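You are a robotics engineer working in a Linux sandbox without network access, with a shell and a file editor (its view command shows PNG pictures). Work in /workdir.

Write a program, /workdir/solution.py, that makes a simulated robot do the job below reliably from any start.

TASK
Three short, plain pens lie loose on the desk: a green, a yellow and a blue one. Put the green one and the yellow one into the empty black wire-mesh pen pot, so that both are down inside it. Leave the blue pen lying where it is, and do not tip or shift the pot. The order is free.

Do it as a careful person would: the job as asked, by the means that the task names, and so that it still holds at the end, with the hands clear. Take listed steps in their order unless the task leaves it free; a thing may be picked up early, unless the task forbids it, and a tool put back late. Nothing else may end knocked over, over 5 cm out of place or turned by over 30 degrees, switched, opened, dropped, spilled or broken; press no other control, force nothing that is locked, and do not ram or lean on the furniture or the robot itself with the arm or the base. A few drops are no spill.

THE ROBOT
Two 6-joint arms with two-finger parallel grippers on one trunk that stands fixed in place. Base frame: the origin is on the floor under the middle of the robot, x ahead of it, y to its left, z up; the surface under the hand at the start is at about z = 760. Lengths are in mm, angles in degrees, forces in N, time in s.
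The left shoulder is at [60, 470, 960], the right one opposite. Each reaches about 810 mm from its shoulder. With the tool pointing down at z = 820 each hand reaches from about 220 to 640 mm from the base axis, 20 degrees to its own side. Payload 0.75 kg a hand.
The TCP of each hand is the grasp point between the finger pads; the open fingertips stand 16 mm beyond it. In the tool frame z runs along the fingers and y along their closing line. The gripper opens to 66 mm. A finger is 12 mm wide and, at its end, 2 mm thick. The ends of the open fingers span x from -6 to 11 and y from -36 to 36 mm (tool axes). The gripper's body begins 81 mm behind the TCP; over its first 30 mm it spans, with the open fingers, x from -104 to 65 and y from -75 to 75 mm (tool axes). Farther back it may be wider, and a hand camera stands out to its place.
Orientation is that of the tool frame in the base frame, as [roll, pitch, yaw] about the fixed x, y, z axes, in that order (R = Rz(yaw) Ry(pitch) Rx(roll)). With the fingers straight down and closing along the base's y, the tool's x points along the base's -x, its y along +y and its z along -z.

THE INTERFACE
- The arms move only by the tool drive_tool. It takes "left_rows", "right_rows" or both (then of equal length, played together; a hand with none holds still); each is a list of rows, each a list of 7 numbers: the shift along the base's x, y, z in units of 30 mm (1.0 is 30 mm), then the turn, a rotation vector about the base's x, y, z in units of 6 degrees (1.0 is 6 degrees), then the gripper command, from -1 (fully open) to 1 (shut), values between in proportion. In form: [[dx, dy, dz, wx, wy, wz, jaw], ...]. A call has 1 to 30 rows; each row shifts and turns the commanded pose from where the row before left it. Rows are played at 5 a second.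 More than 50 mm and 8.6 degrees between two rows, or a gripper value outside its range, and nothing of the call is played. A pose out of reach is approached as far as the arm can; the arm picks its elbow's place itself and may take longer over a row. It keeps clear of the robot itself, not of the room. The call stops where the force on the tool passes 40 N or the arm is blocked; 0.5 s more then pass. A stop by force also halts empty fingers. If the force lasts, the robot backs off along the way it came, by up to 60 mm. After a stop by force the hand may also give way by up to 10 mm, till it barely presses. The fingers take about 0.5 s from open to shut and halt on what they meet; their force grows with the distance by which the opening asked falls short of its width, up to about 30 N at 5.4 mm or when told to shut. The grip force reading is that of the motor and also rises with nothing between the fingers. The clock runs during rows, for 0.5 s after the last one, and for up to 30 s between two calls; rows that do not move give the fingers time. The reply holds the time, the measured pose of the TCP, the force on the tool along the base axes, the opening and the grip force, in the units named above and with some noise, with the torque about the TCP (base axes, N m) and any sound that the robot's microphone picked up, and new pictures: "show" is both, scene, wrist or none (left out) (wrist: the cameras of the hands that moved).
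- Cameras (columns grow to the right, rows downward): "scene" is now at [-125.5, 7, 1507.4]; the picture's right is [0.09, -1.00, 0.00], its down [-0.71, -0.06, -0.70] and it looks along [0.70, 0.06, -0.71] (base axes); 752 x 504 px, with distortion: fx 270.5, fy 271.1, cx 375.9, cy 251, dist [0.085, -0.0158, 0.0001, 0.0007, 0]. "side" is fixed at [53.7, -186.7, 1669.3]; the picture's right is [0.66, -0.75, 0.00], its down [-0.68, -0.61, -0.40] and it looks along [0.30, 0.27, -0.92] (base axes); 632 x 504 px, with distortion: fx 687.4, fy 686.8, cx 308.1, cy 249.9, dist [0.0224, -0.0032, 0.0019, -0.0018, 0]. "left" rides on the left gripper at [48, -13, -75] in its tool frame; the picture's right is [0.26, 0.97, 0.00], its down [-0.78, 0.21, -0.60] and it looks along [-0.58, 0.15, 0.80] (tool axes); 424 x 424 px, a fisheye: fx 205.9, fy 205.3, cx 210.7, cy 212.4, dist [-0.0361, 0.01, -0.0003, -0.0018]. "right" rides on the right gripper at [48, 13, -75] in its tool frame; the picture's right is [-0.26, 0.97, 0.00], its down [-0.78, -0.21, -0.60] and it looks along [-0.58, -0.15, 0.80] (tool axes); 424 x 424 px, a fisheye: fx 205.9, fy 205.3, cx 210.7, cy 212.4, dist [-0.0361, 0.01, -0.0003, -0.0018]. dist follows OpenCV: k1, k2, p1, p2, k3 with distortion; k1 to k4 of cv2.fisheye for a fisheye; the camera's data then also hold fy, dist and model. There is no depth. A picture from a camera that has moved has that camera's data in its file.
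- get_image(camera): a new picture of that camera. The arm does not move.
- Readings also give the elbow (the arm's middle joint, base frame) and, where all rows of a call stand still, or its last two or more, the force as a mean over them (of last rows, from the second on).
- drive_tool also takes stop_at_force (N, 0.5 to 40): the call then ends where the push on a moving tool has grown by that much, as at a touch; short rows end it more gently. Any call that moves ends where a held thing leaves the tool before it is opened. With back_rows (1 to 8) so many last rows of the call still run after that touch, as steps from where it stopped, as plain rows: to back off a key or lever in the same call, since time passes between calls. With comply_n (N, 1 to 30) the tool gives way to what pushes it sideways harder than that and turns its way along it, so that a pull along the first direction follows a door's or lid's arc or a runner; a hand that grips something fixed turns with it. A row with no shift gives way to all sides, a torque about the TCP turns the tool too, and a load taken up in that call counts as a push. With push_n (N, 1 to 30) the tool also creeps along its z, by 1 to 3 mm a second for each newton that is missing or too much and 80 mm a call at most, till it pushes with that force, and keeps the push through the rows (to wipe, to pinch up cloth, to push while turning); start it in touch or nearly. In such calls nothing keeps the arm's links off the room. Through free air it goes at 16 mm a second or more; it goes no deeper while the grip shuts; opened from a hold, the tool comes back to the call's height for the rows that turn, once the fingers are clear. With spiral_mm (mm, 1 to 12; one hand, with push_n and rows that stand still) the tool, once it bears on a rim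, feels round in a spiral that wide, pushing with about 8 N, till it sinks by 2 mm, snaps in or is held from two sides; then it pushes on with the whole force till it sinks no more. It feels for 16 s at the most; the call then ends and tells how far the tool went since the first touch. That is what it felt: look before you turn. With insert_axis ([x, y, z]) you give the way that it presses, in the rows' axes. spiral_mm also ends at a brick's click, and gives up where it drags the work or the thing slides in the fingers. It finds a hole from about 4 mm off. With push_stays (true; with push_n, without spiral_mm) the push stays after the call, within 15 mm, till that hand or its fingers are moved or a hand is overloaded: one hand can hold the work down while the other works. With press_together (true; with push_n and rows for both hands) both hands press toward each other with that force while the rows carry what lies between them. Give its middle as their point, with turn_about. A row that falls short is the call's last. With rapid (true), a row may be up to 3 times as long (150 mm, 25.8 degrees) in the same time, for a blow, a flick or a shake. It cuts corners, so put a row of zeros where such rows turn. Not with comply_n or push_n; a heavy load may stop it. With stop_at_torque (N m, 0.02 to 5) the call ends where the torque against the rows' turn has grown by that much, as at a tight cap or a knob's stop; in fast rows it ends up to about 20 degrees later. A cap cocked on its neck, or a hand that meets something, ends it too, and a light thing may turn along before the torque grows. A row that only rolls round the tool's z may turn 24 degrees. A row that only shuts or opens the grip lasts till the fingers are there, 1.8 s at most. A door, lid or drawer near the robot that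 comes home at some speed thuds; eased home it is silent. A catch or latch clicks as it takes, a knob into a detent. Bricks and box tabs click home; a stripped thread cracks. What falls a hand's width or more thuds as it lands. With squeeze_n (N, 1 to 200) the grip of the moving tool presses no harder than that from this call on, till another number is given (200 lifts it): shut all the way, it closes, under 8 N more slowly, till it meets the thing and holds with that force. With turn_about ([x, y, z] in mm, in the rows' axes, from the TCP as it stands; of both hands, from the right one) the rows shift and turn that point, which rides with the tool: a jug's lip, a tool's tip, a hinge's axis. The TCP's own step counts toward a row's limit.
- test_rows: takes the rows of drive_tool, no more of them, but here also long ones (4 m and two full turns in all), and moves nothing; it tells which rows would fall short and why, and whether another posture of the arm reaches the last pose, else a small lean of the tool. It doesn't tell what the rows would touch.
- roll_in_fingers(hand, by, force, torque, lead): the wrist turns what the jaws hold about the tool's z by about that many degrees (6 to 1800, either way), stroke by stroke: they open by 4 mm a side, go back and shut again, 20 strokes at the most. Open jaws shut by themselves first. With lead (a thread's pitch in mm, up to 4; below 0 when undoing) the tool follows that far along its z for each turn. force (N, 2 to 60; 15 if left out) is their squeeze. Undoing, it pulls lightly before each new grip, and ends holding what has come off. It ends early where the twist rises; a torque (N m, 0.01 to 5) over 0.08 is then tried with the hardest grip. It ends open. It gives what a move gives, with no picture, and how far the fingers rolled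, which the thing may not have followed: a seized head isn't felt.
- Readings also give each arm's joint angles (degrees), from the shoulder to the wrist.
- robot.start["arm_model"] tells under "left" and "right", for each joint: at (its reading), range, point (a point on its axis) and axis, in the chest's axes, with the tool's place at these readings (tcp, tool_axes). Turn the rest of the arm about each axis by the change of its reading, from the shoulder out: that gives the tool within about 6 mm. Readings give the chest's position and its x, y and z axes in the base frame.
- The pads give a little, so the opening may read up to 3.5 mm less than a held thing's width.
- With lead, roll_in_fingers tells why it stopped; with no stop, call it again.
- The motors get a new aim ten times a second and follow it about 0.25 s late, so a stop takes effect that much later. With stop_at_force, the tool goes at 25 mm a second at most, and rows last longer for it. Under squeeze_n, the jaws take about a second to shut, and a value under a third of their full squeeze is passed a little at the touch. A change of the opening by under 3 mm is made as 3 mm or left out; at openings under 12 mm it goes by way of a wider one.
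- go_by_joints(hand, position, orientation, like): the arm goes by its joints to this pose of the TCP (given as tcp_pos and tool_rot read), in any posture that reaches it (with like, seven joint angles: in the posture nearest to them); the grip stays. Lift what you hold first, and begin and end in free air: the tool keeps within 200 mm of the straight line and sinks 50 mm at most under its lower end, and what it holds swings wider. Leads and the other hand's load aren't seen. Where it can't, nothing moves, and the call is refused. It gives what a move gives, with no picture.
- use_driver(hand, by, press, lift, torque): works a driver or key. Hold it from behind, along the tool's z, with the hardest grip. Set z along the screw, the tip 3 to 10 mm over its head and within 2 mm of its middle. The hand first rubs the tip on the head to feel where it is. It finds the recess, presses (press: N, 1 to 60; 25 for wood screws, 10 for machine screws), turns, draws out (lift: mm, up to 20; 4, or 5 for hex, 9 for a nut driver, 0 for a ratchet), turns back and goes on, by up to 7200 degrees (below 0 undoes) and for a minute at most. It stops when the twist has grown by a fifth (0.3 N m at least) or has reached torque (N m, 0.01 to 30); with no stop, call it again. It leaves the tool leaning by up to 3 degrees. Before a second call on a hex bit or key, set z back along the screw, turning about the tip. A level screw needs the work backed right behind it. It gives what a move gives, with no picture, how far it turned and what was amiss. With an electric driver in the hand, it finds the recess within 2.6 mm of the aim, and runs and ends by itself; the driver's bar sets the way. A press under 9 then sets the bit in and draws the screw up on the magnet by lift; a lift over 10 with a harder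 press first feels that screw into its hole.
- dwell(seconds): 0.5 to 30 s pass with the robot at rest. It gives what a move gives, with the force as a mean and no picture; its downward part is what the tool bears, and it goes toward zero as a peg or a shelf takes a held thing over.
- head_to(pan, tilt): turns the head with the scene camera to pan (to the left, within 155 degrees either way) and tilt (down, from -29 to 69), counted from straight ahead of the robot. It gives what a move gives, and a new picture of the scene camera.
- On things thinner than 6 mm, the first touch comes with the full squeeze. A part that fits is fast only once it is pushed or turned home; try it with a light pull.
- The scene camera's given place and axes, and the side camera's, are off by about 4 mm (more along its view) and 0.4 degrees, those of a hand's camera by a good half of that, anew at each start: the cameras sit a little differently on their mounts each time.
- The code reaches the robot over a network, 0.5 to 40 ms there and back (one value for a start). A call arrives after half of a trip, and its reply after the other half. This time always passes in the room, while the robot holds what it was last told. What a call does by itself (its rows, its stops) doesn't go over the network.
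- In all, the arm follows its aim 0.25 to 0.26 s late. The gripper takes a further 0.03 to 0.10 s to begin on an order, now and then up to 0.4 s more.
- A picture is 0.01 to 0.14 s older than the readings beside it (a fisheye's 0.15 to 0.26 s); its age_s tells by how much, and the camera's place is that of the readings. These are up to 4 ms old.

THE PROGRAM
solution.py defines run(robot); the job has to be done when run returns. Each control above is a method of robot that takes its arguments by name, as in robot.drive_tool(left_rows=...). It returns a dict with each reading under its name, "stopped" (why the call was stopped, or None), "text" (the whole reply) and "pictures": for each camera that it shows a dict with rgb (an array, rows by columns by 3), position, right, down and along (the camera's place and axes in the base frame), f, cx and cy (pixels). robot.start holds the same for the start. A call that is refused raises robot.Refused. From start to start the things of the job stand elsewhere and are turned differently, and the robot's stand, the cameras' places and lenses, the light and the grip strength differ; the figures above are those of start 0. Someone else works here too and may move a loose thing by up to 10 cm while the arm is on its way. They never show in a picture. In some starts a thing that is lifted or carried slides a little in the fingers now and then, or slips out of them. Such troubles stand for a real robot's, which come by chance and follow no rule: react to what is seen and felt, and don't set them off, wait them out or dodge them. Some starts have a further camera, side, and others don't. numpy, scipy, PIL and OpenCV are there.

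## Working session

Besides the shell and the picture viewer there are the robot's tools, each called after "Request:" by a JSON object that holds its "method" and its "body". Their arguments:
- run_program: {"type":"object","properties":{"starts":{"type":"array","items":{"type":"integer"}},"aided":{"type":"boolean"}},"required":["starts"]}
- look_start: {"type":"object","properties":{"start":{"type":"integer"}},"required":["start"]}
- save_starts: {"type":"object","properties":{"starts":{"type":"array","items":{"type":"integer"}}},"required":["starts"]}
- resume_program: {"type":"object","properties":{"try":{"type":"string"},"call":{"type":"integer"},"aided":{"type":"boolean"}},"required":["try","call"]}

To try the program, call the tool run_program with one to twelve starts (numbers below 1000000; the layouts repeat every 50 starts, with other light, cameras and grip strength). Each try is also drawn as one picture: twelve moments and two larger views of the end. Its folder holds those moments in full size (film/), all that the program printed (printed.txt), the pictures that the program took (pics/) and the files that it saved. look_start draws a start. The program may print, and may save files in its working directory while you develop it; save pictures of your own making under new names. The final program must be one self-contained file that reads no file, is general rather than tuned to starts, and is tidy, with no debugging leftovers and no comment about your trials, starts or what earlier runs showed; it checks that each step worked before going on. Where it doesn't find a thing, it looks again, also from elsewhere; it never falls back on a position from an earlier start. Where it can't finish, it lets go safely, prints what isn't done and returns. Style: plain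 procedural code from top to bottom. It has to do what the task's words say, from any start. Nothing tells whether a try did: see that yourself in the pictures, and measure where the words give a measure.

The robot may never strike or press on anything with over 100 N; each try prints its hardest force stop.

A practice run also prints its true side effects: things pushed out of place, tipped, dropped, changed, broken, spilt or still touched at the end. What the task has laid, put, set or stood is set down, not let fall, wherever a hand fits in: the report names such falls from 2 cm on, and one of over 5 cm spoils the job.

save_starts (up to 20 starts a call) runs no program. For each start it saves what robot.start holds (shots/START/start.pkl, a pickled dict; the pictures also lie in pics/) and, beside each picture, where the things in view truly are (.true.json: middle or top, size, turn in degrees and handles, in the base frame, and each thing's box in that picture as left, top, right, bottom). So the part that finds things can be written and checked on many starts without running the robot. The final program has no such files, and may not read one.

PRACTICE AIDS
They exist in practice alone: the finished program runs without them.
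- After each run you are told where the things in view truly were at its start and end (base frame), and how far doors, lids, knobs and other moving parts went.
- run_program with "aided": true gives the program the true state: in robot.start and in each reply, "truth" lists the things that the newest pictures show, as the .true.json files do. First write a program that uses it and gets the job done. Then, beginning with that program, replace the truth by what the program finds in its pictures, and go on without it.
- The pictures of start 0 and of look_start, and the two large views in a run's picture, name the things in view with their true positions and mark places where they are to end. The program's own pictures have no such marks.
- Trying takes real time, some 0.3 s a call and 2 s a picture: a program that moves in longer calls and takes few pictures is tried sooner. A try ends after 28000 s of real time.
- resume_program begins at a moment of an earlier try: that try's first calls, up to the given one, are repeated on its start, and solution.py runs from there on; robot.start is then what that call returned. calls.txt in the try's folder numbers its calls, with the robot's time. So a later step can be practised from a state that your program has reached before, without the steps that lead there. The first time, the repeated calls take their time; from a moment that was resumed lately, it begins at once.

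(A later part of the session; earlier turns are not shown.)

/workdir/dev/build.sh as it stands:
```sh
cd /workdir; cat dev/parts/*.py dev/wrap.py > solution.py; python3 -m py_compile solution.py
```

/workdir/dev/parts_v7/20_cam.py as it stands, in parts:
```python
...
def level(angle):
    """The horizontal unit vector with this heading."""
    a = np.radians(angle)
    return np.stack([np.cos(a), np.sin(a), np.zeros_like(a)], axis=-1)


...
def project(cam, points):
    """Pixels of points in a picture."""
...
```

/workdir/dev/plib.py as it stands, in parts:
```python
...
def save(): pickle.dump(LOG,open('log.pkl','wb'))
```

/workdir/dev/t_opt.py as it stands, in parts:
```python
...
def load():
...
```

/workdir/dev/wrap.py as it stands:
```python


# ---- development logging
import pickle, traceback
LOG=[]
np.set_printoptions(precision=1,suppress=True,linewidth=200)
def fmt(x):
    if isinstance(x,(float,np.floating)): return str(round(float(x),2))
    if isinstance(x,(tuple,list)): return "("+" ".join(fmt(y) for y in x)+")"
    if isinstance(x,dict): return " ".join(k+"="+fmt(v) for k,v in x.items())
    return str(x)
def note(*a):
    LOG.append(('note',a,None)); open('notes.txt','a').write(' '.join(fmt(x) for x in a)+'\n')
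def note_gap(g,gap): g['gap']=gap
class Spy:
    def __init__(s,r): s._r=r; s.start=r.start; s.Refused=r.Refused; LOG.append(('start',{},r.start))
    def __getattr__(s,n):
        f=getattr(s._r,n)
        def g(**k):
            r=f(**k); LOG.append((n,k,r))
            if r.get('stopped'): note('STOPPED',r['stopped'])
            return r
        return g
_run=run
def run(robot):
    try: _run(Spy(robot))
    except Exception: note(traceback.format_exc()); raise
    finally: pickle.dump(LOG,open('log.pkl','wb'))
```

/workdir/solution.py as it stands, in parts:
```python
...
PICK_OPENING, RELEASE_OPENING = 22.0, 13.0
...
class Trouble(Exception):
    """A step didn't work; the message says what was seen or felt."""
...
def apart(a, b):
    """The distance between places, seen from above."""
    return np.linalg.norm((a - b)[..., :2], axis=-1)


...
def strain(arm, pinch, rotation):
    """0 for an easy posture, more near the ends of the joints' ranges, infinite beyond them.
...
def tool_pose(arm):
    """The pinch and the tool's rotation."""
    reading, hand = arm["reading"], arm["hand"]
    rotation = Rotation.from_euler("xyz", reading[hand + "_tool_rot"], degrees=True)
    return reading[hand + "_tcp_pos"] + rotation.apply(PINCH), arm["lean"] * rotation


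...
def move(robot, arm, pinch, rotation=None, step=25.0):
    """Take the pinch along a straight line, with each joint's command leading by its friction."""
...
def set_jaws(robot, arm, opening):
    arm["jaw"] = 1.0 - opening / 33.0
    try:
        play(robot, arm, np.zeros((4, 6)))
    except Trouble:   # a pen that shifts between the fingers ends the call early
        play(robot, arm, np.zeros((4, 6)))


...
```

```bash
cd /workdir && cp -r dev/parts dev/parts_v8 && cat > dev/drop.py <<'E'


# ---- development: let each pen fall once, somewhere near where it lay
_put, _done, _rng = put, set(), np.random.default_rng()
def put(robot, arms, arm, rim):
    colour = arm["grasp"]["colour"]
    if colour in _done: return _put(robot, arms, arm, rim)
    _done.add(colour)
    pinch, rotation = tool_pose(arm)
    for _ in range(200):
        p = pinch + np.r_[_rng.normal(0, 22, 2), 0.0]
        r = Rotation.from_euler("z", _rng.uniform(-60, 60), degrees=True) * rotation
        if strain(arm, p, r) < 8 and apart(p + r.apply([35., 0, 0]), rim) > 55:
            move(robot, arm, p, r); break
    set_jaws(robot, arm, PICK_OPENING); arm["grasp"] = None
    raise Trouble("DROP")
E
sh dev/build.sh && cat dev/drop.py >> solution.py && python3 -m py_compile solution.py
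```

```text
(no output)
```

Request:
{"method": "run_program", "body": {"starts": [100,101,103,104,106,107,108,109,110,111], "aided": true}}

```text
start 100: the program ran to its end; ended at 509 s after 264 calls; force stops 0; side effects: none; picture: runs/049_start100/film.png
truly, at the start (base frame, mm): green mini pen middle [400.0, -120.0, 763.0], turned -70.0 degrees; pen pot middle [356.0, 36.0, 809.0], turned -93.0 degrees; yellow mini pen middle [400.0, 120.0, 763.0], turned -110.0 degrees; blue mini pen middle [400.0, 220.0, 763.0], turned -110.0 degrees; cream note card middle [540.0, 190.0, 761.0], turned -90.0 degrees; paste brush middle [323.0, 400.0, 765.0], turned -90.0 degrees; floral pocket mirror middle [541.0, -145.0, 765.0], turned -130.0 degrees; ink pad lid middle [534.0, 380.0, 775.0], turned to -0.0 degrees (shut 0.0, open 178.0); ink pad middle [534.0, 380.0, 767.0], turned -90.0 degrees; paper flower middle [590.0, 285.0, 760.0], turned -80.0 degrees; grey floral bag clip lever middle [570.0, -232.0, 781.0], turned to -0.0 degrees (shut 0.0, open 20.0); lemon print bag clip lever middle [577.0, -268.0, 781.0], turned to -0.0 degrees (shut 0.0, open 20.0); lemon print bag clip middle [580.0, -267.0, 775.0], turned -69.0 degrees; green note card middle [640.0, 190.0, 761.0], turned -90.0 degrees; order pad middle [585.0, 40.0, 764.0], turned -86.0 degrees; pink flower magnet middle [638.0, -202.0, 783.0], turned -90.0 degrees
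truly, at the end (base frame, mm): green mini pen middle [360.0, 30.0, 785.0], turned -60.0 degrees; pen pot middle [356.0, 36.0, 809.0], turned -93.0 degrees; yellow mini pen middle [351.0, 36.0, 785.0], turned 154.0 degrees; paste brush middle [323.0, 400.0, 765.0], turned -90.0 degrees; blue mini pen middle [400.0, 220.0, 763.0], turned -110.0 degrees; ink pad lid middle [534.0, 380.0, 775.0], turned to -0.0 degrees (shut 0.0, open 178.0); ink pad middle [534.0, 380.0, 767.0], turned -90.0 degrees; long marker cap middle [571.0, -368.0, 775.0], turned 83.0 degrees; lemon print bag clip lever middle [577.0, -268.0, 781.0], turned to -0.0 degrees (shut 0.0, open 20.0); grey floral bag clip lever middle [570.0, -232.0, 781.0], turned to -0.0 degrees (shut 0.0, open 20.0); lemon print bag clip middle [580.0, -267.0, 775.0], turned -69.0 degrees; rubber stamp middle [550.0, 490.0, 799.0], turned -90.0 degrees; cream note card middle [540.0, 190.0, 761.0], turned -90.0 degrees; lilac crystal pen middle [605.0, -352.0, 774.0], turned 85.0 degrees; paper flower middle [590.0, 285.0, 760.0], turned -80.0 degrees; floral pocket mirror middle [541.0, -145.0, 765.0], turned -130.0 degrees
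truly, parts that move: ink pad lid turns from 0 (shut) to 178 (open) degrees: -0 at the start, -0 to -0 on the way, -0 at the end; grey floral bag clip lever turns from 0 (shut) to 20 (open) degrees: -0 at the start, -0 to -0 on the way, -0 at the end; lemon print bag clip lever turns from 0 (shut) to 20 (open) degrees: -0 at the start, -0 to -0 on the way, -0 at the end; top left drawer cabinet drawer slides from 0 (shut) to 315 (open) mm: 0 at the start, 0 to 0 on the way, 0 at the end; correction tape supply reel turns from 0 (shut) to 360 (open) degrees: -0 at the start, -0 to -0 on the way, -0 at the end
Looking again: DROP.
Looking again: DROP.
Looking again: the left arm stopped: stopped in row 6 (left hand): the held thing left the tool; the commanded pose is now the measured one.
Done: the green and the yellow pen are in the pot.

start 101: the program ran to its end; ended at 342 s after 174 calls; force stops 0; side effects: none; picture: runs/049_start101/film.png
truly, at the start (base frame, mm): green mini pen middle [400.0, -120.0, 763.0], turned -70.0 degrees; pen pot middle [400.0, -19.0, 809.0], turned 28.0 degrees; yellow mini pen middle [400.0, 120.0, 763.0], turned -110.0 degrees; floral pocket mirror middle [541.0, -145.0, 765.0], turned -130.0 degrees; blue mini pen middle [400.0, 220.0, 763.0], turned -110.0 degrees; grey floral bag clip lever middle [570.0, -232.0, 781.0], turned to -0.0 degrees (shut 0.0, open 20.0); grey floral bag clip middle [572.0, -230.0, 775.0], turned -55.0 degrees; lemon print bag clip lever middle [577.0, -268.0, 781.0], turned to -0.0 degrees (shut 0.0, open 20.0); lemon print bag clip middle [580.0, -267.0, 775.0], turned -69.0 degrees; order pad middle [585.0, 40.0, 764.0], turned -86.0 degrees; pink flower magnet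 middle [638.0, -202.0, 783.0], turned -90.0 degrees; yellow flower magnet middle [636.0, -226.0, 783.0], turned -90.0 degrees; cream note card middle [540.0, 190.0, 761.0], turned -90.0 degrees; mint sticky note pad middle [654.0, -217.0, 774.0], turned -85.0 degrees; flower charm middle [668.0, -223.0, 785.0], turned -90.0 degrees; floral click pen middle [616.0, -306.0, 774.0], turned 85.0 degrees
truly, at the end (base frame, mm): green mini pen middle [400.0, -20.0, 783.0], turned 157.0 degrees; pen pot middle [400.0, -19.0, 809.0], turned 28.0 degrees; yellow mini pen middle [393.0, -25.0, 786.0], turned 86.0 degrees; paste brush middle [323.0, 400.0, 765.0], turned -90.0 degrees; blue mini pen middle [400.0, 220.0, 763.0], turned -110.0 degrees; ink pad lid middle [534.0, 380.0, 775.0], turned to -0.0 degrees (shut 0.0, open 178.0); ink pad middle [534.0, 380.0, 767.0], turned -90.0 degrees; long marker cap middle [571.0, -368.0, 775.0], turned 83.0 degrees; lemon print bag clip lever middle [577.0, -268.0, 781.0], turned to -0.0 degrees (shut 0.0, open 20.0); grey floral bag clip lever middle [570.0, -232.0, 781.0], turned to -0.0 degrees (shut 0.0, open 20.0); lemon print bag clip middle [580.0, -267.0, 775.0], turned -69.0 degrees; grey floral bag clip middle [572.0, -230.0, 775.0], turned -55.0 degrees; rubber stamp middle [550.0, 490.0, 799.0], turned -90.0 degrees; cream note card middle [540.0, 190.0, 761.0], turned -90.0 degrees; lilac crystal pen middle [605.0, -352.0, 774.0], turned 85.0 degrees; white pencil middle [625.0, -363.0, 774.0], turned 83.0 degrees
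truly, parts that move: grey floral bag clip lever turns from 0 (shut) to 20 (open) degrees: -0 at the start, -0 to -0 on the way, -0 at the end; lemon print bag clip lever turns from 0 (shut) to 20 (open) degrees: -0 at the start, -0 to -0 on the way, -0 at the end; ink pad lid turns from 0 (shut) to 178 (open) degrees: -0 at the start, -0 to -0 on the way, -0 at the end; correction tape supply reel turns from 0 (shut) to 360 (open) degrees: -0 at the start, -0 to -0 on the way, -0 at the end
Looking again: DROP.
Looking again: DROP.
Done: the green and the yellow pen are in the pot.

start 103: the program ran to its end; ended at 367 s after 179 calls; force stops 0; side effects: none; picture: runs/049_start103/film.png
truly, at the start (base frame, mm): green mini pen middle [400.0, -70.0, 763.0], turned -70.0 degrees; pen pot middle [328.0, 63.0, 809.0], turned -132.0 degrees; yellow mini pen middle [400.0, 170.0, 763.0], turned -110.0 degrees; blue mini pen middle [400.0, 270.0, 763.0], turned -110.0 degrees; floral pocket mirror middle [541.0, -95.0, 765.0], turned -130.0 degrees; cream note card middle [540.0, 240.0, 761.0], turned -90.0 degrees; paste brush middle [323.0, 450.0, 765.0], turned -90.0 degrees; lemon print bag clip lever middle [577.0, -218.0, 781.0], turned to -0.0 degrees (shut 0.0, open 20.0)
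truly, at the end (base frame, mm): green mini pen middle [328.0, 62.0, 783.0], turned 169.0 degrees; pen pot middle [328.0, 63.0, 809.0], turned -132.0 degrees; yellow mini pen middle [321.0, 59.0, 785.0], turned 165.0 degrees; blue mini pen middle [400.0, 270.0, 763.0], turned -110.0 degrees; paste brush middle [323.0, 450.0, 765.0], turned -90.0 degrees; ink pad lid middle [534.0, 430.0, 775.0], turned to -0.0 degrees (shut 0.0, open 178.0); long marker cap middle [571.0, -318.0, 775.0], turned 83.0 degrees; ink pad middle [534.0, 430.0, 767.0], turned -90.0 degrees; cream note card middle [540.0, 240.0, 761.0], turned -90.0 degrees; lemon print bag clip lever middle [577.0, -218.0, 781.0], turned to -0.0 degrees (shut 0.0, open 20.0); lemon print bag clip middle [580.0, -217.0, 775.0], turned -69.0 degrees; grey floral bag clip lever middle [570.0, -182.0, 781.0], turned to -0.0 degrees (shut 0.0, open 20.0); paper flower middle [590.0, 335.0, 760.0], turned -80.0 degrees; lilac crystal pen middle [605.0, -302.0, 774.0], turned 85.0 degrees; white pencil middle [625.0, -313.0, 774.0], turned 83.0 degrees; teal highlighter middle [629.0, -271.0, 776.0], turned 82.0 degrees
truly, parts that move: lemon print bag clip lever turns from 0 (shut) to 20 (open) degrees: -0 at the start, -0 to -0 on the way, -0 at the end; ink pad lid turns from 0 (shut) to 178 (open) degrees: -0 at the start, -0 to -0 on the way, -0 at the end; grey floral bag clip lever turns from 0 (shut) to 20 (open) degrees: -0 at the start, -0 to -0 on the way, -0 at the end; correction tape supply reel turns from 0 (shut) to 360 (open) degrees: -0 at the start, -0 to -0 on the way, -0 at the end
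Looking again: DROP.
Looking again: DROP.
Done: the green and the yellow pen are in the pot.

start 104: the program ran to its end; ended at 322 s after 170 calls; force stops 0; side effects: none; picture: runs/049_start104/film.png
truly, at the start (base frame, mm): green mini pen middle [400.0, -120.0, 763.0], turned -70.0 degrees; pen pot middle [453.0, -34.0, 809.0], turned -92.0 degrees; yellow mini pen middle [400.0, 120.0, 763.0], turned -110.0 degrees; blue mini pen middle [400.0, 220.0, 763.0], turned -110.0 degrees; floral pocket mirror middle [541.0, -145.0, 765.0], turned -130.0 degrees; cream note card middle [540.0, 190.0, 761.0], turned -90.0 degrees; grey floral bag clip lever middle [570.0, -232.0, 781.0], turned to -0.0 degrees (shut 0.0, open 20.0); grey floral bag clip middle [572.0, -230.0, 775.0], turned -55.0 degrees; order pad middle [585.0, 40.0, 764.0], turned -86.0 degrees; lemon print bag clip lever middle [577.0, -268.0, 781.0], turned to -0.0 degrees (shut 0.0, open 20.0); lemon print bag clip middle [580.0, -267.0, 775.0], turned -69.0 degrees; paste brush middle [323.0, 400.0, 765.0], turned -90.0 degrees; pink flower magnet middle [638.0, -202.0, 783.0], turned -90.0 degrees; yellow flower magnet middle [636.0, -226.0, 783.0], turned -90.0 degrees; paper flower middle [590.0, 285.0, 760.0], turned -80.0 degrees; green note card middle [640.0, 190.0, 761.0], turned -90.0 degrees
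truly, at the end (base frame, mm): green mini pen middle [453.0, -34.0, 783.0], turned -22.0 degrees; pen pot middle [453.0, -34.0, 809.0], turned -92.0 degrees; yellow mini pen middle [469.0, -55.0, 804.0], turned 108.0 degrees; paste brush middle [323.0, 400.0, 765.0], turned -90.0 degrees; blue mini pen middle [400.0, 220.0, 763.0], turned -110.0 degrees; ink pad lid middle [534.0, 380.0, 775.0], turned to -0.0 degrees (shut 0.0, open 178.0); long marker cap middle [571.0, -368.0, 775.0], turned 83.0 degrees; lemon print bag clip lever middle [577.0, -268.0, 781.0], turned to -0.0 degrees (shut 0.0, open 20.0); ink pad middle [534.0, 380.0, 767.0], turned -90.0 degrees; grey floral bag clip lever middle [570.0, -232.0, 781.0], turned to -0.0 degrees (shut 0.0, open 20.0); lemon print bag clip middle [580.0, -267.0, 775.0], turned -69.0 degrees; grey floral bag clip middle [572.0, -230.0, 775.0], turned -55.0 degrees; lilac crystal pen middle [605.0, -352.0, 774.0], turned 85.0 degrees; cream note card middle [540.0, 190.0, 761.0], turned -90.0 degrees; floral pocket mirror middle [541.0, -145.0, 765.0], turned -130.0 degrees; teal highlighter middle [629.0, -320.0, 776.0], turned 82.0 degrees
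truly, parts that move: grey floral bag clip lever turns from 0 (shut) to 20 (open) degrees: -0 at the start, -0 to -0 on the way, -0 at the end; lemon print bag clip lever turns from 0 (shut) to 20 (open) degrees: -0 at the start, -0 to -0 on the way, -0 at the end; ink pad lid turns from 0 (shut) to 178 (open) degrees: -0 at the start, -0 to -0 on the way, -0 at the end; correction tape supply reel turns from 0 (shut) to 360 (open) degrees: -0 at the start, -0 to -0 on the way, -0 at the end; blue pocket notebook cover turns from 0 (shut) to 175 (open) degrees: -0 at the start, -0 to -0 on the way, -0 at the end
Looking again: DROP.
Looking again: DROP.
Done: the green and the yellow pen are in the pot.

start 106: the program ran to its end; ended at 438 s after 222 calls; force stops 0; side effects: none; picture: runs/049_start106/film.png
truly, at the start (base frame, mm): green mini pen middle [450.0, -70.0, 763.0], turned -70.0 degrees; pen pot middle [368.0, 43.0, 809.0], turned -163.0 degrees; yellow mini pen middle [450.0, 170.0, 763.0], turned -110.0 degrees; blue mini pen middle [450.0, 270.0, 763.0], turned -110.0 degrees; cream note card middle [590.0, 240.0, 761.0], turned -90.0 degrees; paste brush middle [373.0, 450.0, 765.0], turned -90.0 degrees; floral pocket mirror middle [591.0, -95.0, 765.0], turned -130.0 degrees; grey floral bag clip lever middle [620.0, -182.0, 781.0], turned to -0.0 degrees (shut 0.0, open 20.0); grey floral bag clip middle [622.0, -180.0, 775.0], turned -55.0 degrees; order pad middle [635.0, 90.0, 764.0], turned -86.0 degrees; lemon print bag clip lever middle [627.0, -218.0, 781.0], turned to -0.0 degrees (shut 0.0, open 20.0); lemon print bag clip middle [630.0, -217.0, 775.0], turned -69.0 degrees; ink pad lid middle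 [584.0, 430.0, 775.0], turned to -0.0 degrees (shut 0.0, open 178.0); paper flower middle [640.0, 335.0, 760.0], turned -80.0 degrees; ink pad middle [584.0, 430.0, 767.0], turned -90.0 degrees; green note card middle [690.0, 240.0, 761.0], turned -90.0 degrees
truly, at the end (base frame, mm): green mini pen middle [375.0, 49.0, 787.0], turned -21.0 degrees; pen pot middle [368.0, 43.0, 809.0], turned -163.0 degrees; yellow mini pen middle [370.0, 44.0, 785.0], turned -137.0 degrees; paste brush middle [373.0, 450.0, 765.0], turned -90.0 degrees; blue mini pen middle [450.0, 270.0, 763.0], turned -110.0 degrees; ink pad lid middle [584.0, 430.0, 775.0], turned to -0.0 degrees (shut 0.0, open 178.0); ink pad middle [584.0, 430.0, 767.0], turned -90.0 degrees; cream note card middle [590.0, 240.0, 761.0], turned -90.0 degrees; lemon print bag clip lever middle [627.0, -218.0, 781.0], turned to -0.0 degrees (shut 0.0, open 20.0); paper flower middle [640.0, 335.0, 760.0], turned -80.0 degrees; lemon print bag clip middle [630.0, -217.0, 775.0], turned -69.0 degrees; grey floral bag clip lever middle [620.0, -182.0, 781.0], turned to -0.0 degrees (shut 0.0, open 20.0); grey floral bag clip middle [622.0, -180.0, 775.0], turned -55.0 degrees; lilac crystal pen middle [655.0, -302.0, 774.0], turned 85.0 degrees; rubber stamp middle [600.0, 540.0, 799.0], turned -90.0 degrees; white pencil middle [675.0, -313.0, 774.0], turned 83.0 degrees
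truly, parts that move: grey floral bag clip lever turns from 0 (shut) to 20 (open) degrees: -0 at the start, -0 to -0 on the way, -0 at the end; lemon print bag clip lever turns from 0 (shut) to 20 (open) degrees: -0 at the start, -0 to -0 on the way, -0 at the end; ink pad lid turns from 0 (shut) to 178 (open) degrees: -0 at the start, -0 to -0 on the way, -0 at the end; correction tape supply reel turns from 0 (shut) to 360 (open) degrees: -0 at the start, -0 to -0 on the way, -0 at the end; top left drawer cabinet drawer slides from 0 (shut) to 315 (open) mm: 0 at the start, 0 to 0 on the way, 0 at the end; second left drawer cabinet drawer slides from 0 (shut) to 315 (open) mm: 0 at the start, 0 to 0 on the way, 0 at the end
Looking again: DROP.
Looking again: DROP.
Done: the green and the yellow pen are in the pot.

start 107: the program ran to its end; ended at 581 s after 293 calls; force stops 0; side effects: none; picture: runs/049_start107/film.png
truly, at the start (base frame, mm): green mini pen middle [400.0, -120.0, 763.0], turned -70.0 degrees; pen pot middle [340.0, 28.0, 809.0], turned 39.0 degrees; yellow mini pen middle [400.0, 120.0, 763.0], turned -110.0 degrees; blue mini pen middle [400.0, 220.0, 763.0], turned -110.0 degrees; floral pocket mirror middle [541.0, -145.0, 765.0], turned -130.0 degrees; grey floral bag clip lever middle [570.0, -232.0, 781.0], turned to -0.0 degrees (shut 0.0, open 20.0); lemon print bag clip lever middle [577.0, -268.0, 781.0], turned to -0.0 degrees (shut 0.0, open 20.0); lemon print bag clip middle [580.0, -267.0, 775.0], turned -69.0 degrees; paste brush middle [323.0, 400.0, 765.0], turned -90.0 degrees; yellow flower magnet middle [636.0, -226.0, 783.0], turned -90.0 degrees; cream note card middle [540.0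, 190.0, 761.0], turned -90.0 degrees; long marker cap middle [571.0, -368.0, 775.0], turned 83.0 degrees
truly, at the end (base frame, mm): green mini pen middle [338.0, 29.0, 784.0], turned 136.0 degrees; pen pot middle [340.0, 28.0, 809.0], turned 39.0 degrees; yellow mini pen middle [334.0, 20.0, 788.0], turned -117.0 degrees; paste brush middle [323.0, 400.0, 765.0], turned -90.0 degrees; blue mini pen middle [400.0, 220.0, 763.0], turned -110.0 degrees; ink pad lid middle [534.0, 380.0, 775.0], turned to -0.0 degrees (shut 0.0, open 178.0); ink pad middle [534.0, 380.0, 767.0], turned -90.0 degrees; long marker cap middle [571.0, -368.0, 775.0], turned 83.0 degrees; lemon print bag clip lever middle [577.0, -268.0, 781.0], turned to -0.0 degrees (shut 0.0, open 20.0); grey floral bag clip lever middle [570.0, -232.0, 781.0], turned to -0.0 degrees (shut 0.0, open 20.0); lemon print bag clip middle [580.0, -267.0, 775.0], turned -69.0 degrees; cream note card middle [540.0, 190.0, 761.0], turned -90.0 degrees; rubber stamp middle [550.0, 490.0, 799.0], turned -90.0 degrees; paper flower middle [590.0, 285.0, 760.0], turned -80.0 degrees; lilac crystal pen middle [605.0, -352.0, 774.0], turned 85.0 degrees; white pencil middle [625.0, -363.0, 774.0], turned 83.0 degrees
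truly, parts that move: grey floral bag clip lever turns from 0 (shut) to 20 (open) degrees: -0 at the start, -0 to -0 on the way, -0 at the end; lemon print bag clip lever turns from 0 (shut) to 20 (open) degrees: -0 at the start, -0 to -0 on the way, -0 at the end; ink pad lid turns from 0 (shut) to 178 (open) degrees: -0 at the start, -0 to -0 on the way, -0 at the end; correction tape supply reel turns from 0 (shut) to 360 (open) degrees: -0 at the start, -0 to -0 on the way, -0 at the end
Looking again: DROP.
Looking again: DROP.
Done: the green and the yellow pen are in the pot.

start 108: the program ran to its end; ended at 404 s after 204 calls; force stops 0; side effects: none; picture: runs/049_start108/film.png
truly, at the start (base frame, mm): green mini pen middle [400.0, -120.0, 763.0], turned -70.0 degrees; pen pot middle [387.0, 13.0, 809.0], turned -169.0 degrees; yellow mini pen middle [400.0, 120.0, 763.0], turned -110.0 degrees; blue mini pen middle [400.0, 220.0, 763.0], turned -110.0 degrees; floral pocket mirror middle [541.0, -145.0, 765.0], turned -130.0 degrees; cream note card middle [540.0, 190.0, 761.0], turned -90.0 degrees; paste brush middle [323.0, 400.0, 765.0], turned -90.0 degrees; lemon print bag clip lever middle [577.0, -268.0, 781.0], turned to -0.0 degrees (shut 0.0, open 20.0); order pad middle [585.0, 40.0, 764.0], turned -86.0 degrees; paper flower middle [590.0, 285.0, 760.0], turned -80.0 degrees; ink pad lid middle [534.0, 380.0, 775.0], turned to -0.0 degrees (shut 0.0, open 178.0); yellow flower magnet middle [636.0, -226.0, 783.0], turned -90.0 degrees; ink pad middle [534.0, 380.0, 767.0], turned -90.0 degrees; green note card middle [640.0, 190.0, 761.0], turned -90.0 degrees; mint sticky note pad middle [654.0,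 -217.0, 774.0], turned -85.0 degrees; long marker cap middle [571.0, -368.0, 775.0], turned 83.0 degrees
truly, at the end (base frame, mm): green mini pen middle [388.0, 11.0, 785.0], turned 156.0 degrees; pen pot middle [387.0, 12.0, 809.0], turned -169.0 degrees; yellow mini pen middle [379.0, 9.0, 785.0], turned -162.0 degrees; paste brush middle [323.0, 400.0, 765.0], turned -90.0 degrees; blue mini pen middle [400.0, 220.0, 763.0], turned -110.0 degrees; ink pad lid middle [534.0, 380.0, 775.0], turned to -0.0 degrees (shut 0.0, open 178.0); ink pad middle [534.0, 380.0, 767.0], turned -90.0 degrees; long marker cap middle [571.0, -368.0, 775.0], turned 83.0 degrees; lemon print bag clip lever middle [577.0, -268.0, 781.0], turned to -0.0 degrees (shut 0.0, open 20.0); rubber stamp middle [550.0, 490.0, 799.0], turned -90.0 degrees; grey floral bag clip lever middle [569.0, -232.0, 781.0], turned to -0.0 degrees (shut 0.0, open 20.0); cream note card middle [540.0, 190.0, 761.0], turned -90.0 degrees; lemon print bag clip middle [580.0, -267.0, 775.0], turned -69.0 degrees; paper flower middle [590.0, 285.0, 760.0], turned -80.0 degrees; lilac crystal pen middle [605.0, -352.0, 774.0], turned 85.0 degrees; floral pocket mirror middle [541.0, -145.0, 765.0], turned -130.0 degrees
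truly, parts that move: lemon print bag clip lever turns from 0 (shut) to 20 (open) degrees: -0 at the start, -0 to -0 on the way, -0 at the end; ink pad lid turns from 0 (shut) to 178 (open) degrees: -0 at the start, -0 to -0 on the way, -0 at the end; correction tape supply reel turns from 0 (shut) to 360 (open) degrees: -0 at the start, -0 to -0 on the way, -0 at the end; grey floral bag clip lever turns from 0 (shut) to 20 (open) degrees: -0 at the start, -0 to -0 on the way, -0 at the end
Looking again: DROP.
Looking again: DROP.
Done: the green and the yellow pen are in the pot.

start 109: the program ran to its end; ended at 633 s after 296 calls; force stops 0; side effects: none; picture: runs/049_start109/film.png
truly, at the start (base frame, mm): green mini pen middle [400.0, -120.0, 763.0], turned -70.0 degrees; pen pot middle [377.0, 28.0, 809.0], turned 159.0 degrees; yellow mini pen middle [400.0, 120.0, 763.0], turned -110.0 degrees; floral pocket mirror middle [541.0, -145.0, 765.0], turned -130.0 degrees; blue mini pen middle [400.0, 220.0, 763.0], turned -110.0 degrees; lemon print bag clip lever middle [577.0, -268.0, 781.0], turned to -0.0 degrees (shut 0.0, open 20.0); lemon print bag clip middle [580.0, -267.0, 775.0], turned -69.0 degrees; order pad middle [585.0, 40.0, 764.0], turned -86.0 degrees; yellow flower magnet middle [636.0, -226.0, 783.0], turned -90.0 degrees; mint sticky note pad middle [654.0, -217.0, 774.0], turned -85.0 degrees; long marker cap middle [571.0, -368.0, 775.0], turned 83.0 degrees; floral click pen middle [616.0, -306.0, 774.0], turned 85.0 degrees; flower charm middle [668.0, -223.0, 785.0], turned -90.0 degrees; correction tape supply reel middle [641.0, -284.0, 775.0], turned to -0.0 degrees (shut 0.0, open 360.0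); teal highlighter middle [629.0, -320.0, 776.0], turned 82.0 degrees; cream note card middle [540.0, 190.0, 761.0], turned -90.0 degrees
truly, at the end (base frame, mm): green mini pen middle [375.0, 30.0, 785.0], turned 156.0 degrees; pen pot middle [377.0, 29.0, 809.0], turned 159.0 degrees; yellow mini pen middle [368.0, 25.0, 787.0], turned 12.0 degrees; paste brush middle [323.0, 400.0, 765.0], turned -90.0 degrees; blue mini pen middle [400.0, 220.0, 763.0], turned -110.0 degrees; ink pad lid middle [534.0, 380.0, 775.0], turned to -0.0 degrees (shut 0.0, open 178.0); ink pad middle [534.0, 380.0, 767.0], turned -90.0 degrees; long marker cap middle [571.0, -368.0, 775.0], turned 83.0 degrees; lemon print bag clip lever middle [577.0, -268.0, 781.0], turned to -0.0 degrees (shut 0.0, open 20.0); grey floral bag clip lever middle [570.0, -232.0, 781.0], turned to -0.0 degrees (shut 0.0, open 20.0); lemon print bag clip middle [580.0, -267.0, 775.0], turned -69.0 degrees; lilac crystal pen middle [605.0, -352.0, 774.0], turned 85.0 degrees; cream note card middle [540.0, 190.0, 761.0], turned -90.0 degrees; rubber stamp middle [550.0, 490.0, 799.0], turned -90.0 degrees; floral pocket mirror middle [541.0, -145.0, 765.0], turned -130.0 degrees; teal highlighter middle [629.0, -320.0, 776.0], turned 82.0 degrees
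truly, parts that move: lemon print bag clip lever turns from 0 (shut) to 20 (open) degrees: -0 at the start, -0 to -0 on the way, -0 at the end; correction tape supply reel turns from 0 (shut) to 360 (open) degrees: -0 at the start, -0 to -0 on the way, -0 at the end; ink pad lid turns from 0 (shut) to 178 (open) degrees: -0 at the start, -0 to -0 on the way, -0 at the end; grey floral bag clip lever turns from 0 (shut) to 20 (open) degrees: -0 at the start, -0 to -0 on the way, -0 at the end; top left drawer cabinet drawer slides from 0 (shut) to 315 (open) mm: 0 at the start, 0 to 0 on the way, 0 at the end; second left drawer cabinet drawer slides from 0 (shut) to 315 (open) mm: 0 at the start, 0 to 0 on the way, 0 at the end
Looking again: DROP.
Looking again: DROP.
Looking again: the pot isn't seen where it was.
Looking again: the pot isn't seen where it was.
Looking again: the pot isn't seen where it was.
Looking again: the pot isn't seen where it was.
Done: the green and the yellow pen are in the pot.

start 110: the program ran to its end; ended at 378 s after 190 calls; force stops 0; side effects: none; picture: runs/049_start110/film.png
truly, at the start (base frame, mm): green mini pen middle [400.0, -120.0, 763.0], turned -70.0 degrees; pen pot middle [409.0, 4.0, 809.0], turned -162.0 degrees; yellow mini pen middle [400.0, 120.0, 763.0], turned -110.0 degrees; blue mini pen middle [400.0, 220.0, 763.0], turned -110.0 degrees; cream note card middle [540.0, 190.0, 761.0], turned -90.0 degrees; paste brush middle [323.0, 400.0, 765.0], turned -90.0 degrees; floral pocket mirror middle [541.0, -145.0, 765.0], turned -130.0 degrees; grey floral bag clip lever middle [569.0, -232.0, 781.0], turned to -0.0 degrees (shut 0.0, open 20.0); grey floral bag clip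 middle [571.0, -230.0, 775.0], turned -55.0 degrees; order pad middle [585.0, 40.0, 764.0], turned -86.0 degrees; lemon print bag clip lever middle [577.0, -268.0, 781.0], turned to -0.0 degrees (shut 0.0, open 20.0); ink pad lid middle [534.0, 380.0, 775.0], turned to -0.0 degrees (shut 0.0, open 178.0); paper flower middle [590.0, 285.0, 760.0], turned -80.0 degrees; ink pad middle [534.0, 380.0, 767.0], turned -90.0 degrees; lemon print bag clip middle [580.0, -267.0, 775.0], turned -69.0 degrees; green note card middle [640.0, 190.0, 761.0], turned -90.0 degrees
truly, at the end (base frame, mm): green mini pen middle [409.0, 3.0, 783.0], turned 126.0 degrees; pen pot middle [409.0, 4.0, 809.0], turned -162.0 degrees; yellow mini pen middle [401.0, -1.0, 786.0], turned -141.0 degrees; paste brush middle [323.0, 400.0, 765.0], turned -90.0 degrees; blue mini pen middle [400.0, 220.0, 763.0], turned -110.0 degrees; ink pad lid middle [534.0, 380.0, 775.0], turned to -0.0 degrees (shut 0.0, open 178.0); ink pad middle [534.0, 380.0, 767.0], turned -90.0 degrees; long marker cap middle [571.0, -368.0, 775.0], turned 83.0 degrees; rubber stamp middle [550.0, 490.0, 799.0], turned -90.0 degrees; lemon print bag clip lever middle [577.0, -268.0, 781.0], turned to -0.0 degrees (shut 0.0, open 20.0); grey floral bag clip lever middle [569.0, -232.0, 781.0], turned to -0.0 degrees (shut 0.0, open 20.0); cream note card middle [540.0, 190.0, 761.0], turned -90.0 degrees; lemon print bag clip middle [580.0, -267.0, 775.0], turned -69.0 degrees; grey floral bag clip middle [571.0, -230.0, 775.0], turned -55.0 degrees; paper flower middle [590.0, 285.0, 760.0], turned -80.0 degrees; lilac crystal pen middle [605.0, -352.0, 774.0], turned 85.0 degrees
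truly, parts that move: grey floral bag clip lever turns from 0 (shut) to 20 (open) degrees: -0 at the start, -0 to -0 on the way, -0 at the end; lemon print bag clip lever turns from 0 (shut) to 20 (open) degrees: -0 at the start, -0 to -0 on the way, -0 at the end; ink pad lid turns from 0 (shut) to 178 (open) degrees: -0 at the start, -0 to -0 on the way, -0 at the end
Looking again: DROP.
Looking again: DROP.
Done: the green and the yellow pen are in the pot.

start 111: the program ran to its end; ended at 435 s after 225 calls; force stops 0; side effects: none; picture: runs/049_start111/film.png
truly, at the start (base frame, mm): green mini pen middle [400.0, -120.0, 763.0], turned -70.0 degrees; pen pot middle [366.0, 30.0, 809.0], turned -165.0 degrees; yellow mini pen middle [400.0, 120.0, 763.0], turned -110.0 degrees; floral pocket mirror middle [541.0, -145.0, 765.0], turned -130.0 degrees; blue mini pen middle [400.0, 220.0, 763.0], turned -110.0 degrees; grey floral bag clip lever middle [569.0, -232.0, 781.0], turned to -0.0 degrees (shut 0.0, open 20.0); grey floral bag clip middle [571.0, -230.0, 775.0], turned -55.0 degrees; lemon print bag clip lever middle [577.0, -268.0, 781.0], turned to -0.0 degrees (shut 0.0, open 20.0); lemon print bag clip middle [580.0, -267.0, 775.0], turned -69.0 degrees; order pad middle [585.0, 40.0, 764.0], turned -86.0 degrees; pink flower magnet middle [638.0, -202.0, 783.0], turned -90.0 degrees; yellow flower magnet middle [636.0, -226.0, 783.0], turned -90.0 degrees; cream note card middle [540.0, 190.0, 761.0], turned -90.0 degrees; mint sticky note pad middle [654.0, -217.0, 774.0], turned -85.0 degrees; paste brush middle [323.0, 400.0, 765.0], turned -90.0 degrees; flower charm middle [668.0, -223.0, 785.0],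 turned -90.0 degrees
truly, at the end (base frame, mm): green mini pen middle [366.0, 29.0, 783.0], turned 161.0 degrees; pen pot middle [366.0, 30.0, 809.0], turned -165.0 degrees; yellow mini pen middle [362.0, 24.0, 788.0], turned -73.0 degrees; paste brush middle [323.0, 400.0, 765.0], turned -90.0 degrees; blue mini pen middle [400.0, 220.0, 763.0], turned -110.0 degrees; ink pad lid middle [534.0, 380.0, 775.0], turned to -0.0 degrees (shut 0.0, open 178.0); ink pad middle [534.0, 380.0, 767.0], turned -90.0 degrees; long marker cap middle [571.0, -368.0, 775.0], turned 83.0 degrees; lemon print bag clip lever middle [577.0, -268.0, 781.0], turned to -0.0 degrees (shut 0.0, open 20.0); rubber stamp middle [550.0, 490.0, 799.0], turned -90.0 degrees; grey floral bag clip lever middle [569.0, -232.0, 781.0], turned to -0.0 degrees (shut 0.0, open 20.0); lemon print bag clip middle [580.0, -267.0, 775.0], turned -69.0 degrees; cream note card middle [540.0, 190.0, 761.0], turned -90.0 degrees; grey floral bag clip middle [571.0, -230.0, 775.0], turned -55.0 degrees; paper flower middle [590.0, 285.0, 760.0], turned -80.0 degrees; lilac crystal pen middle [605.0, -352.0, 774.0], turned 85.0 degrees
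truly, parts that move: grey floral bag clip lever turns from 0 (shut) to 20 (open) degrees: -0 at the start, -0 to -0 on the way, -0 at the end; lemon print bag clip lever turns from 0 (shut) to 20 (open) degrees: -0 at the start, -0 to -0 on the way, -0 at the end; ink pad lid turns from 0 (shut) to 178 (open) degrees: -0 at the start, -0 to -0 on the way, -0 at the end
Looking again: DROP.
Looking again: DROP.
Done: the green and the yellow pen are in the pot.
```

```bash
cd /workdir && python3 dev/rep.py 049; echo; grep -n -B7 "TROUBLE the pot" runs/049_start109/notes.txt | cut -c1-150 | head -50; python3 - <<'E'
import pickle,numpy as np
for s in (108,109):
  L=pickle.load(open(f'/workdir/runs/049_start{s}/log.pkl','rb'))
  last=None;c=0
  for n,k,r in L:
    if n=='note':
        if k[0] in('ROUND','TROUBLE','swept','shut','down'): lk=k
        continue
    c+=n!='start'
    for t in r.get('truth') or []:
        if t['name']=='pen pot':
            p=np.array(t['centre'])
            if last is not None and np.linalg.norm(p-last)>0.5: print(s,'call',c,last,p,lk[:2],r.get('left_tcp_pos'))
            last=p
E
```

```text
049_start100 gIN yIN | [g  t32 y0 r0 i9 g21] !DROP [y  t32 y-10 r0 i9 g17] !DROP [g S t12 y0 r0 i15 g28] at(380,-91,30) [y  t38 y0 r0 i9 g16] !left arm stopped: r6 held thing left too [g  t32 y0 r0 i9 g19] rel20/10 [y  t38 y10 r0 i9 g16] rel15/11
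049_start101 gIN yIN | [g  t38 y0 r0 i9 g25] !DROP [y  t38 y0 r0 i9 g17] !DROP [g  t38 y10 r0 i9 g23] rel15/7 [y  t38 y-10 r-8 i9 g17] rel20/10
049_start103 gIN yIN | [g  t38 y0 r0 i9 g24] !DROP [y  t38 y0 r0 i9 g15] !DROP [g  t38 y10 r0 i9 g75] rel20/10 [y  t38 y-10 r-8 i9 g23] rel20/10
049_start104 gIN yIN | [g  t38 y0 r0 i9 g19] !DROP [y  t38 y0 r0 i9 g22] !DROP [g  t38 y0 r0 i9 g35] rel20/10 [y  t38 y0 r0 i9 g31] rel35/11
049_start106 gIN yIN | [g  t38 y0 r0 i9 g19] !DROP [y  t38 y0 r0 i9 g34] !DROP [g S t12 y0 r8 i55 g21] at(380,-131,-30) [y  t38 y-10 r0 i9 g24] rel15/8 [g  t38 y0 r0 i9 g19] rel15/8
049_start107 gIN yIN | [g  t38 y0 r0 i9 g13] !DROP [y  t38 y-10 r8 i9 g15] !DROP [g T-50 t12 y-40 r0 i21 g99] dz3 [y S t0 y0 r0 i25 g14] at(380,165,-30) [g  t38 y0 r0 i9 g15] rel15/8 [y S t12 y0 r0 i15 g24] at(330,170,-60) [y  t38 y-10 r-8 i9 g23] rel15/13
049_start108 pen pot 1 gIN yIN | [g  t38 y0 r0 i9 g24] !DROP [y  t38 y0 r0 i9 g13] !DROP [g  t38 y10 r0 i9 g16] rel20/10 [y T25 t26 y10 r0 i13 g14] dz2 [y  t32 y0 r-8 i9 g17] rel20/10
049_start109 pen pot 1 gIN yIN | [g  t38 y0 r0 i9 g12] !DROP [y  t38 y0 r0 i9 g18] !DROP [g  t38 y-10 r0 i9 g63] rel20/10 [y S t24 y0 r0 i25 g16] at(330,168,-90) [y T25 t12 y-10 r0 i13 g13] dz-1 !pot isn't seen where it was !pot isn't seen where it was !pot isn't seen where it was !pot isn't seen where it was [y  t38 y-10 r-8 i9 g19] rel15/6
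049_start110 gIN yIN | [g  t38 y0 r0 i9 g16] !DROP [y  t20 y10 r0 i9 g28] !DROP [g  t38 y10 r8 i9 g21] rel20/10 [y T-25 t12 y-50 r0 i23 g15] dz8 [y  t32 y0 r0 i9 g17] rel20/12
049_start111 gIN yIN | [g  t38 y0 r0 i9 g15] !DROP [y  t32 y0 r0 i9 g14] !DROP [g  t38 y-10 r0 i9 g40] rel20/10 [y S t12 y0 r0 i25 g22] at(330,163,-59) [y  t32 y-10 r0 i9 g26] rel15/11

190-   inside yellow (32 4 0 0 0)
191-   pen blue 0.36 ([365.9 239.8 763.5] 79.0 -19.01)
192-   pot [366.1  26.6 851. ] [-0.2  0.2] 0.59
193-   pen yellow 0.49 ([305.3 209.4 763.5] 74.5 -62.23)
194-   pen blue 0.47 ([362.9 234.9 763.5] 75.0 -24.79)
195-take yellow 15.39 left inset=9.0 tilt=38.0 roll=-8.0 yaw=-10.0 turn=0.0 shift=False opening=22.0 gap=28.83 cost=6.6
196-   pot [324.3  73.7 855.5] [-0.1  2.7] 0.39
197:TROUBLE the pot isn't seen where it was
--
201-   inside yellow (89 3 0 0 0)
202-   pen blue 0.35 ([366.  239.9 763.5] 78.5 -19.16)
203-   pot [365.1  26.8 850.5] [0.1 0.6] 0.57
204-   pen yellow 0.49 ([305.7 210.1 763.5] 73.0 -62.62)
205-   pen blue 0.48 ([362.8 235.9 763.5] 76.0 -25.2)
206-take yellow 15.15 left inset=9.0 tilt=38.0 roll=-8.0 yaw=-10.0 turn=0.0 shift=False opening=22.0 gap=28.46 cost=6.37
207-   pot [325.8  71.  848.8] [0.  2.1] 0.49
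208:TROUBLE the pot isn't seen where it was
--
212-   inside yellow (1 0 0 0 0)
213-   pen blue 0.35 ([366.1 239.8 763.5] 78.0 -18.97)
214-   pot [365.4  24.4 849.5] [-0.5 -0.4] 0.58
215-   pen yellow 0.48 ([303.7 206.4 763.5] 73.5 -62.45)
216-   pen blue 0.47 ([360.4 231.8 763.5] 72.5 -23.57)
217-take yellow 16.07 left inset=9.0 tilt=38.0 roll=-8.0 yaw=-10.0 turn=0.0 shift=False opening=22.0 gap=28.05 cost=7.28
218-   pot [324.2  70.  855.5] [0.2 2.7] 0.41
219:TROUBLE the pot isn't seen where it was
--
223-   inside yellow (85 0 0 0 0)
224-   pen blue 0.36 ([366.1 240.  763.5] 78.5 -19.39)
225-   pot [364.   23.2 850.7] [0.1 0.2] 0.58
226-   pen yellow 0.49 ([304.  206.6 763.5] 75.0 -62.41)
227-   pen blue 0.49 ([361.5 231.9 763.5] 74.0 -24.41)
228-take yellow 15.98 left inset=9.0 tilt=38.0 roll=-8.0 yaw=-10.0 turn=0.0 shift=False opening=22.0 gap=28.71 cost=7.2
229-   pot [325.   68.4 852.4] [0.5 2.6] 0.44
230:TROUBLE the pot isn't seen where it was
108 call 183 [387.  13. 809.] [387.  12. 809.] ('ROUND', 4) [385.0, 109.0, 776.4]
109 call 289 [377.  28. 809.] [377.  29. 809.] ('down', array([-1.33873057,  0.98000382, -0.03421096])) [381.3, 22.5, 842.5]
```

```bash
cd /workdir && cat > dev/t_109.py <<'E'
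import glob,pickle,numpy as np
from PIL import Image
src=''.join(open(f).read() for f in sorted(glob.glob('/workdir/dev/parts/*.py')))
def note(*a): pass
exec(src)
L=pickle.load(open('/workdir/runs/049_start109/log.pkl','rb'))
I=[i for i,(n,k,r) in enumerate(L) if n=='note' and k[0]=='TROUBLE' and 'pot' in k[1]]
T=[]
imgs=[j for j in range(I[0]) if L[j][0]=='get_image']
for j in imgs[-2:]:
    cam=list(L[j][2]['pictures'].values())[0]; im=cv2.resize((255*(cam['rgb']/255.)**0.7).astype(np.uint8),None,fx=1.6,fy=1.6,interpolation=cv2.INTER_CUBIC)
    for c,col in(([377,28],(0,255,0)),([324,73],(255,0,0))):
        for z in (858,760):
            for p in project(cam,np.r_[c,z]+40*level(np.arange(0,360,15.))): cv2.circle(im,tuple((1.6*p).astype(int)),1,col,-1)
    T.append(im)
Image.fromarray(np.hstack(T)).save('/workdir/dev/s109.png')
E
python3 dev/t_109.py; sed -n 231,262p runs/049_start109/notes.txt | grep -v touch | cut -c1-140
```

```text
ROUND 9
   pot [374.4  24.2 857.7] [ 0.1 -0.6] 0.78
   inside green (778 690 617 525 449)
   inside yellow (2 0 0 0 0)
   pen blue 0.36 ([366.  239.9 763.5] 78.5 -19.11)
   pot [364.7  23.4 852.2] [-0.3  0.2] 0.6
   pen yellow 0.49 ([303.3 206.2 763.5] 75.5 -62.18)
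   pen blue 0.45 ([360.7 232.1 763.5] 75.0 -25.26)
take yellow 16.46 left inset=9.0 tilt=38.0 roll=-8.0 yaw=-10.0 turn=0.0 shift=False opening=22.0 gap=28.77 cost=7.68
   pot [334.3  31.7 828.5] [3.7 0. ] 0.61
   pen yellow 0.41 ([286.4 220.  763.5] 70.0 -62.22)
   pen blue 0.43 ([341.5 243.3 763.5] 71.0 -24.41)
again inset=9.0 tilt=38.0 roll=-8.0 yaw=-10.0 turn=0.0 shift=False opening=22.0 gap=19.14 cost=8.32 colour=yellow blue=[[341.5 243.3 763.5]
 [406.2 213.9 763.5]]
pick 120.0 [-2.   0.8 -1.8]
   pot [337.3  15.1 837.1] [0.9 1.4] 0.58
   pen yellow 0.47 ([284.3 206.7 763.5] 71.0 -64.59)
pick 60.0 [ 0.4  1.4 -2.4]
   pot [332.5  15.2 855.1] [0.9 0.9] 0.4
   pen yellow 0.51 ([284.7 198.  763.5] 72.0 -66.1)
pick 20.0 [-0.4 -0.3  0.9]
   pen yellow 0.54 ([288.7 193.  763.5] 72.0 -66.15)
   eased [294.2 181.8 762.2] (2.0 3.1 1.5)
   grip 5.5 21.4
shut [-1.8 -3.5 -2.2] 9.0 5.5 (-2.2 2.6 3.4)
```

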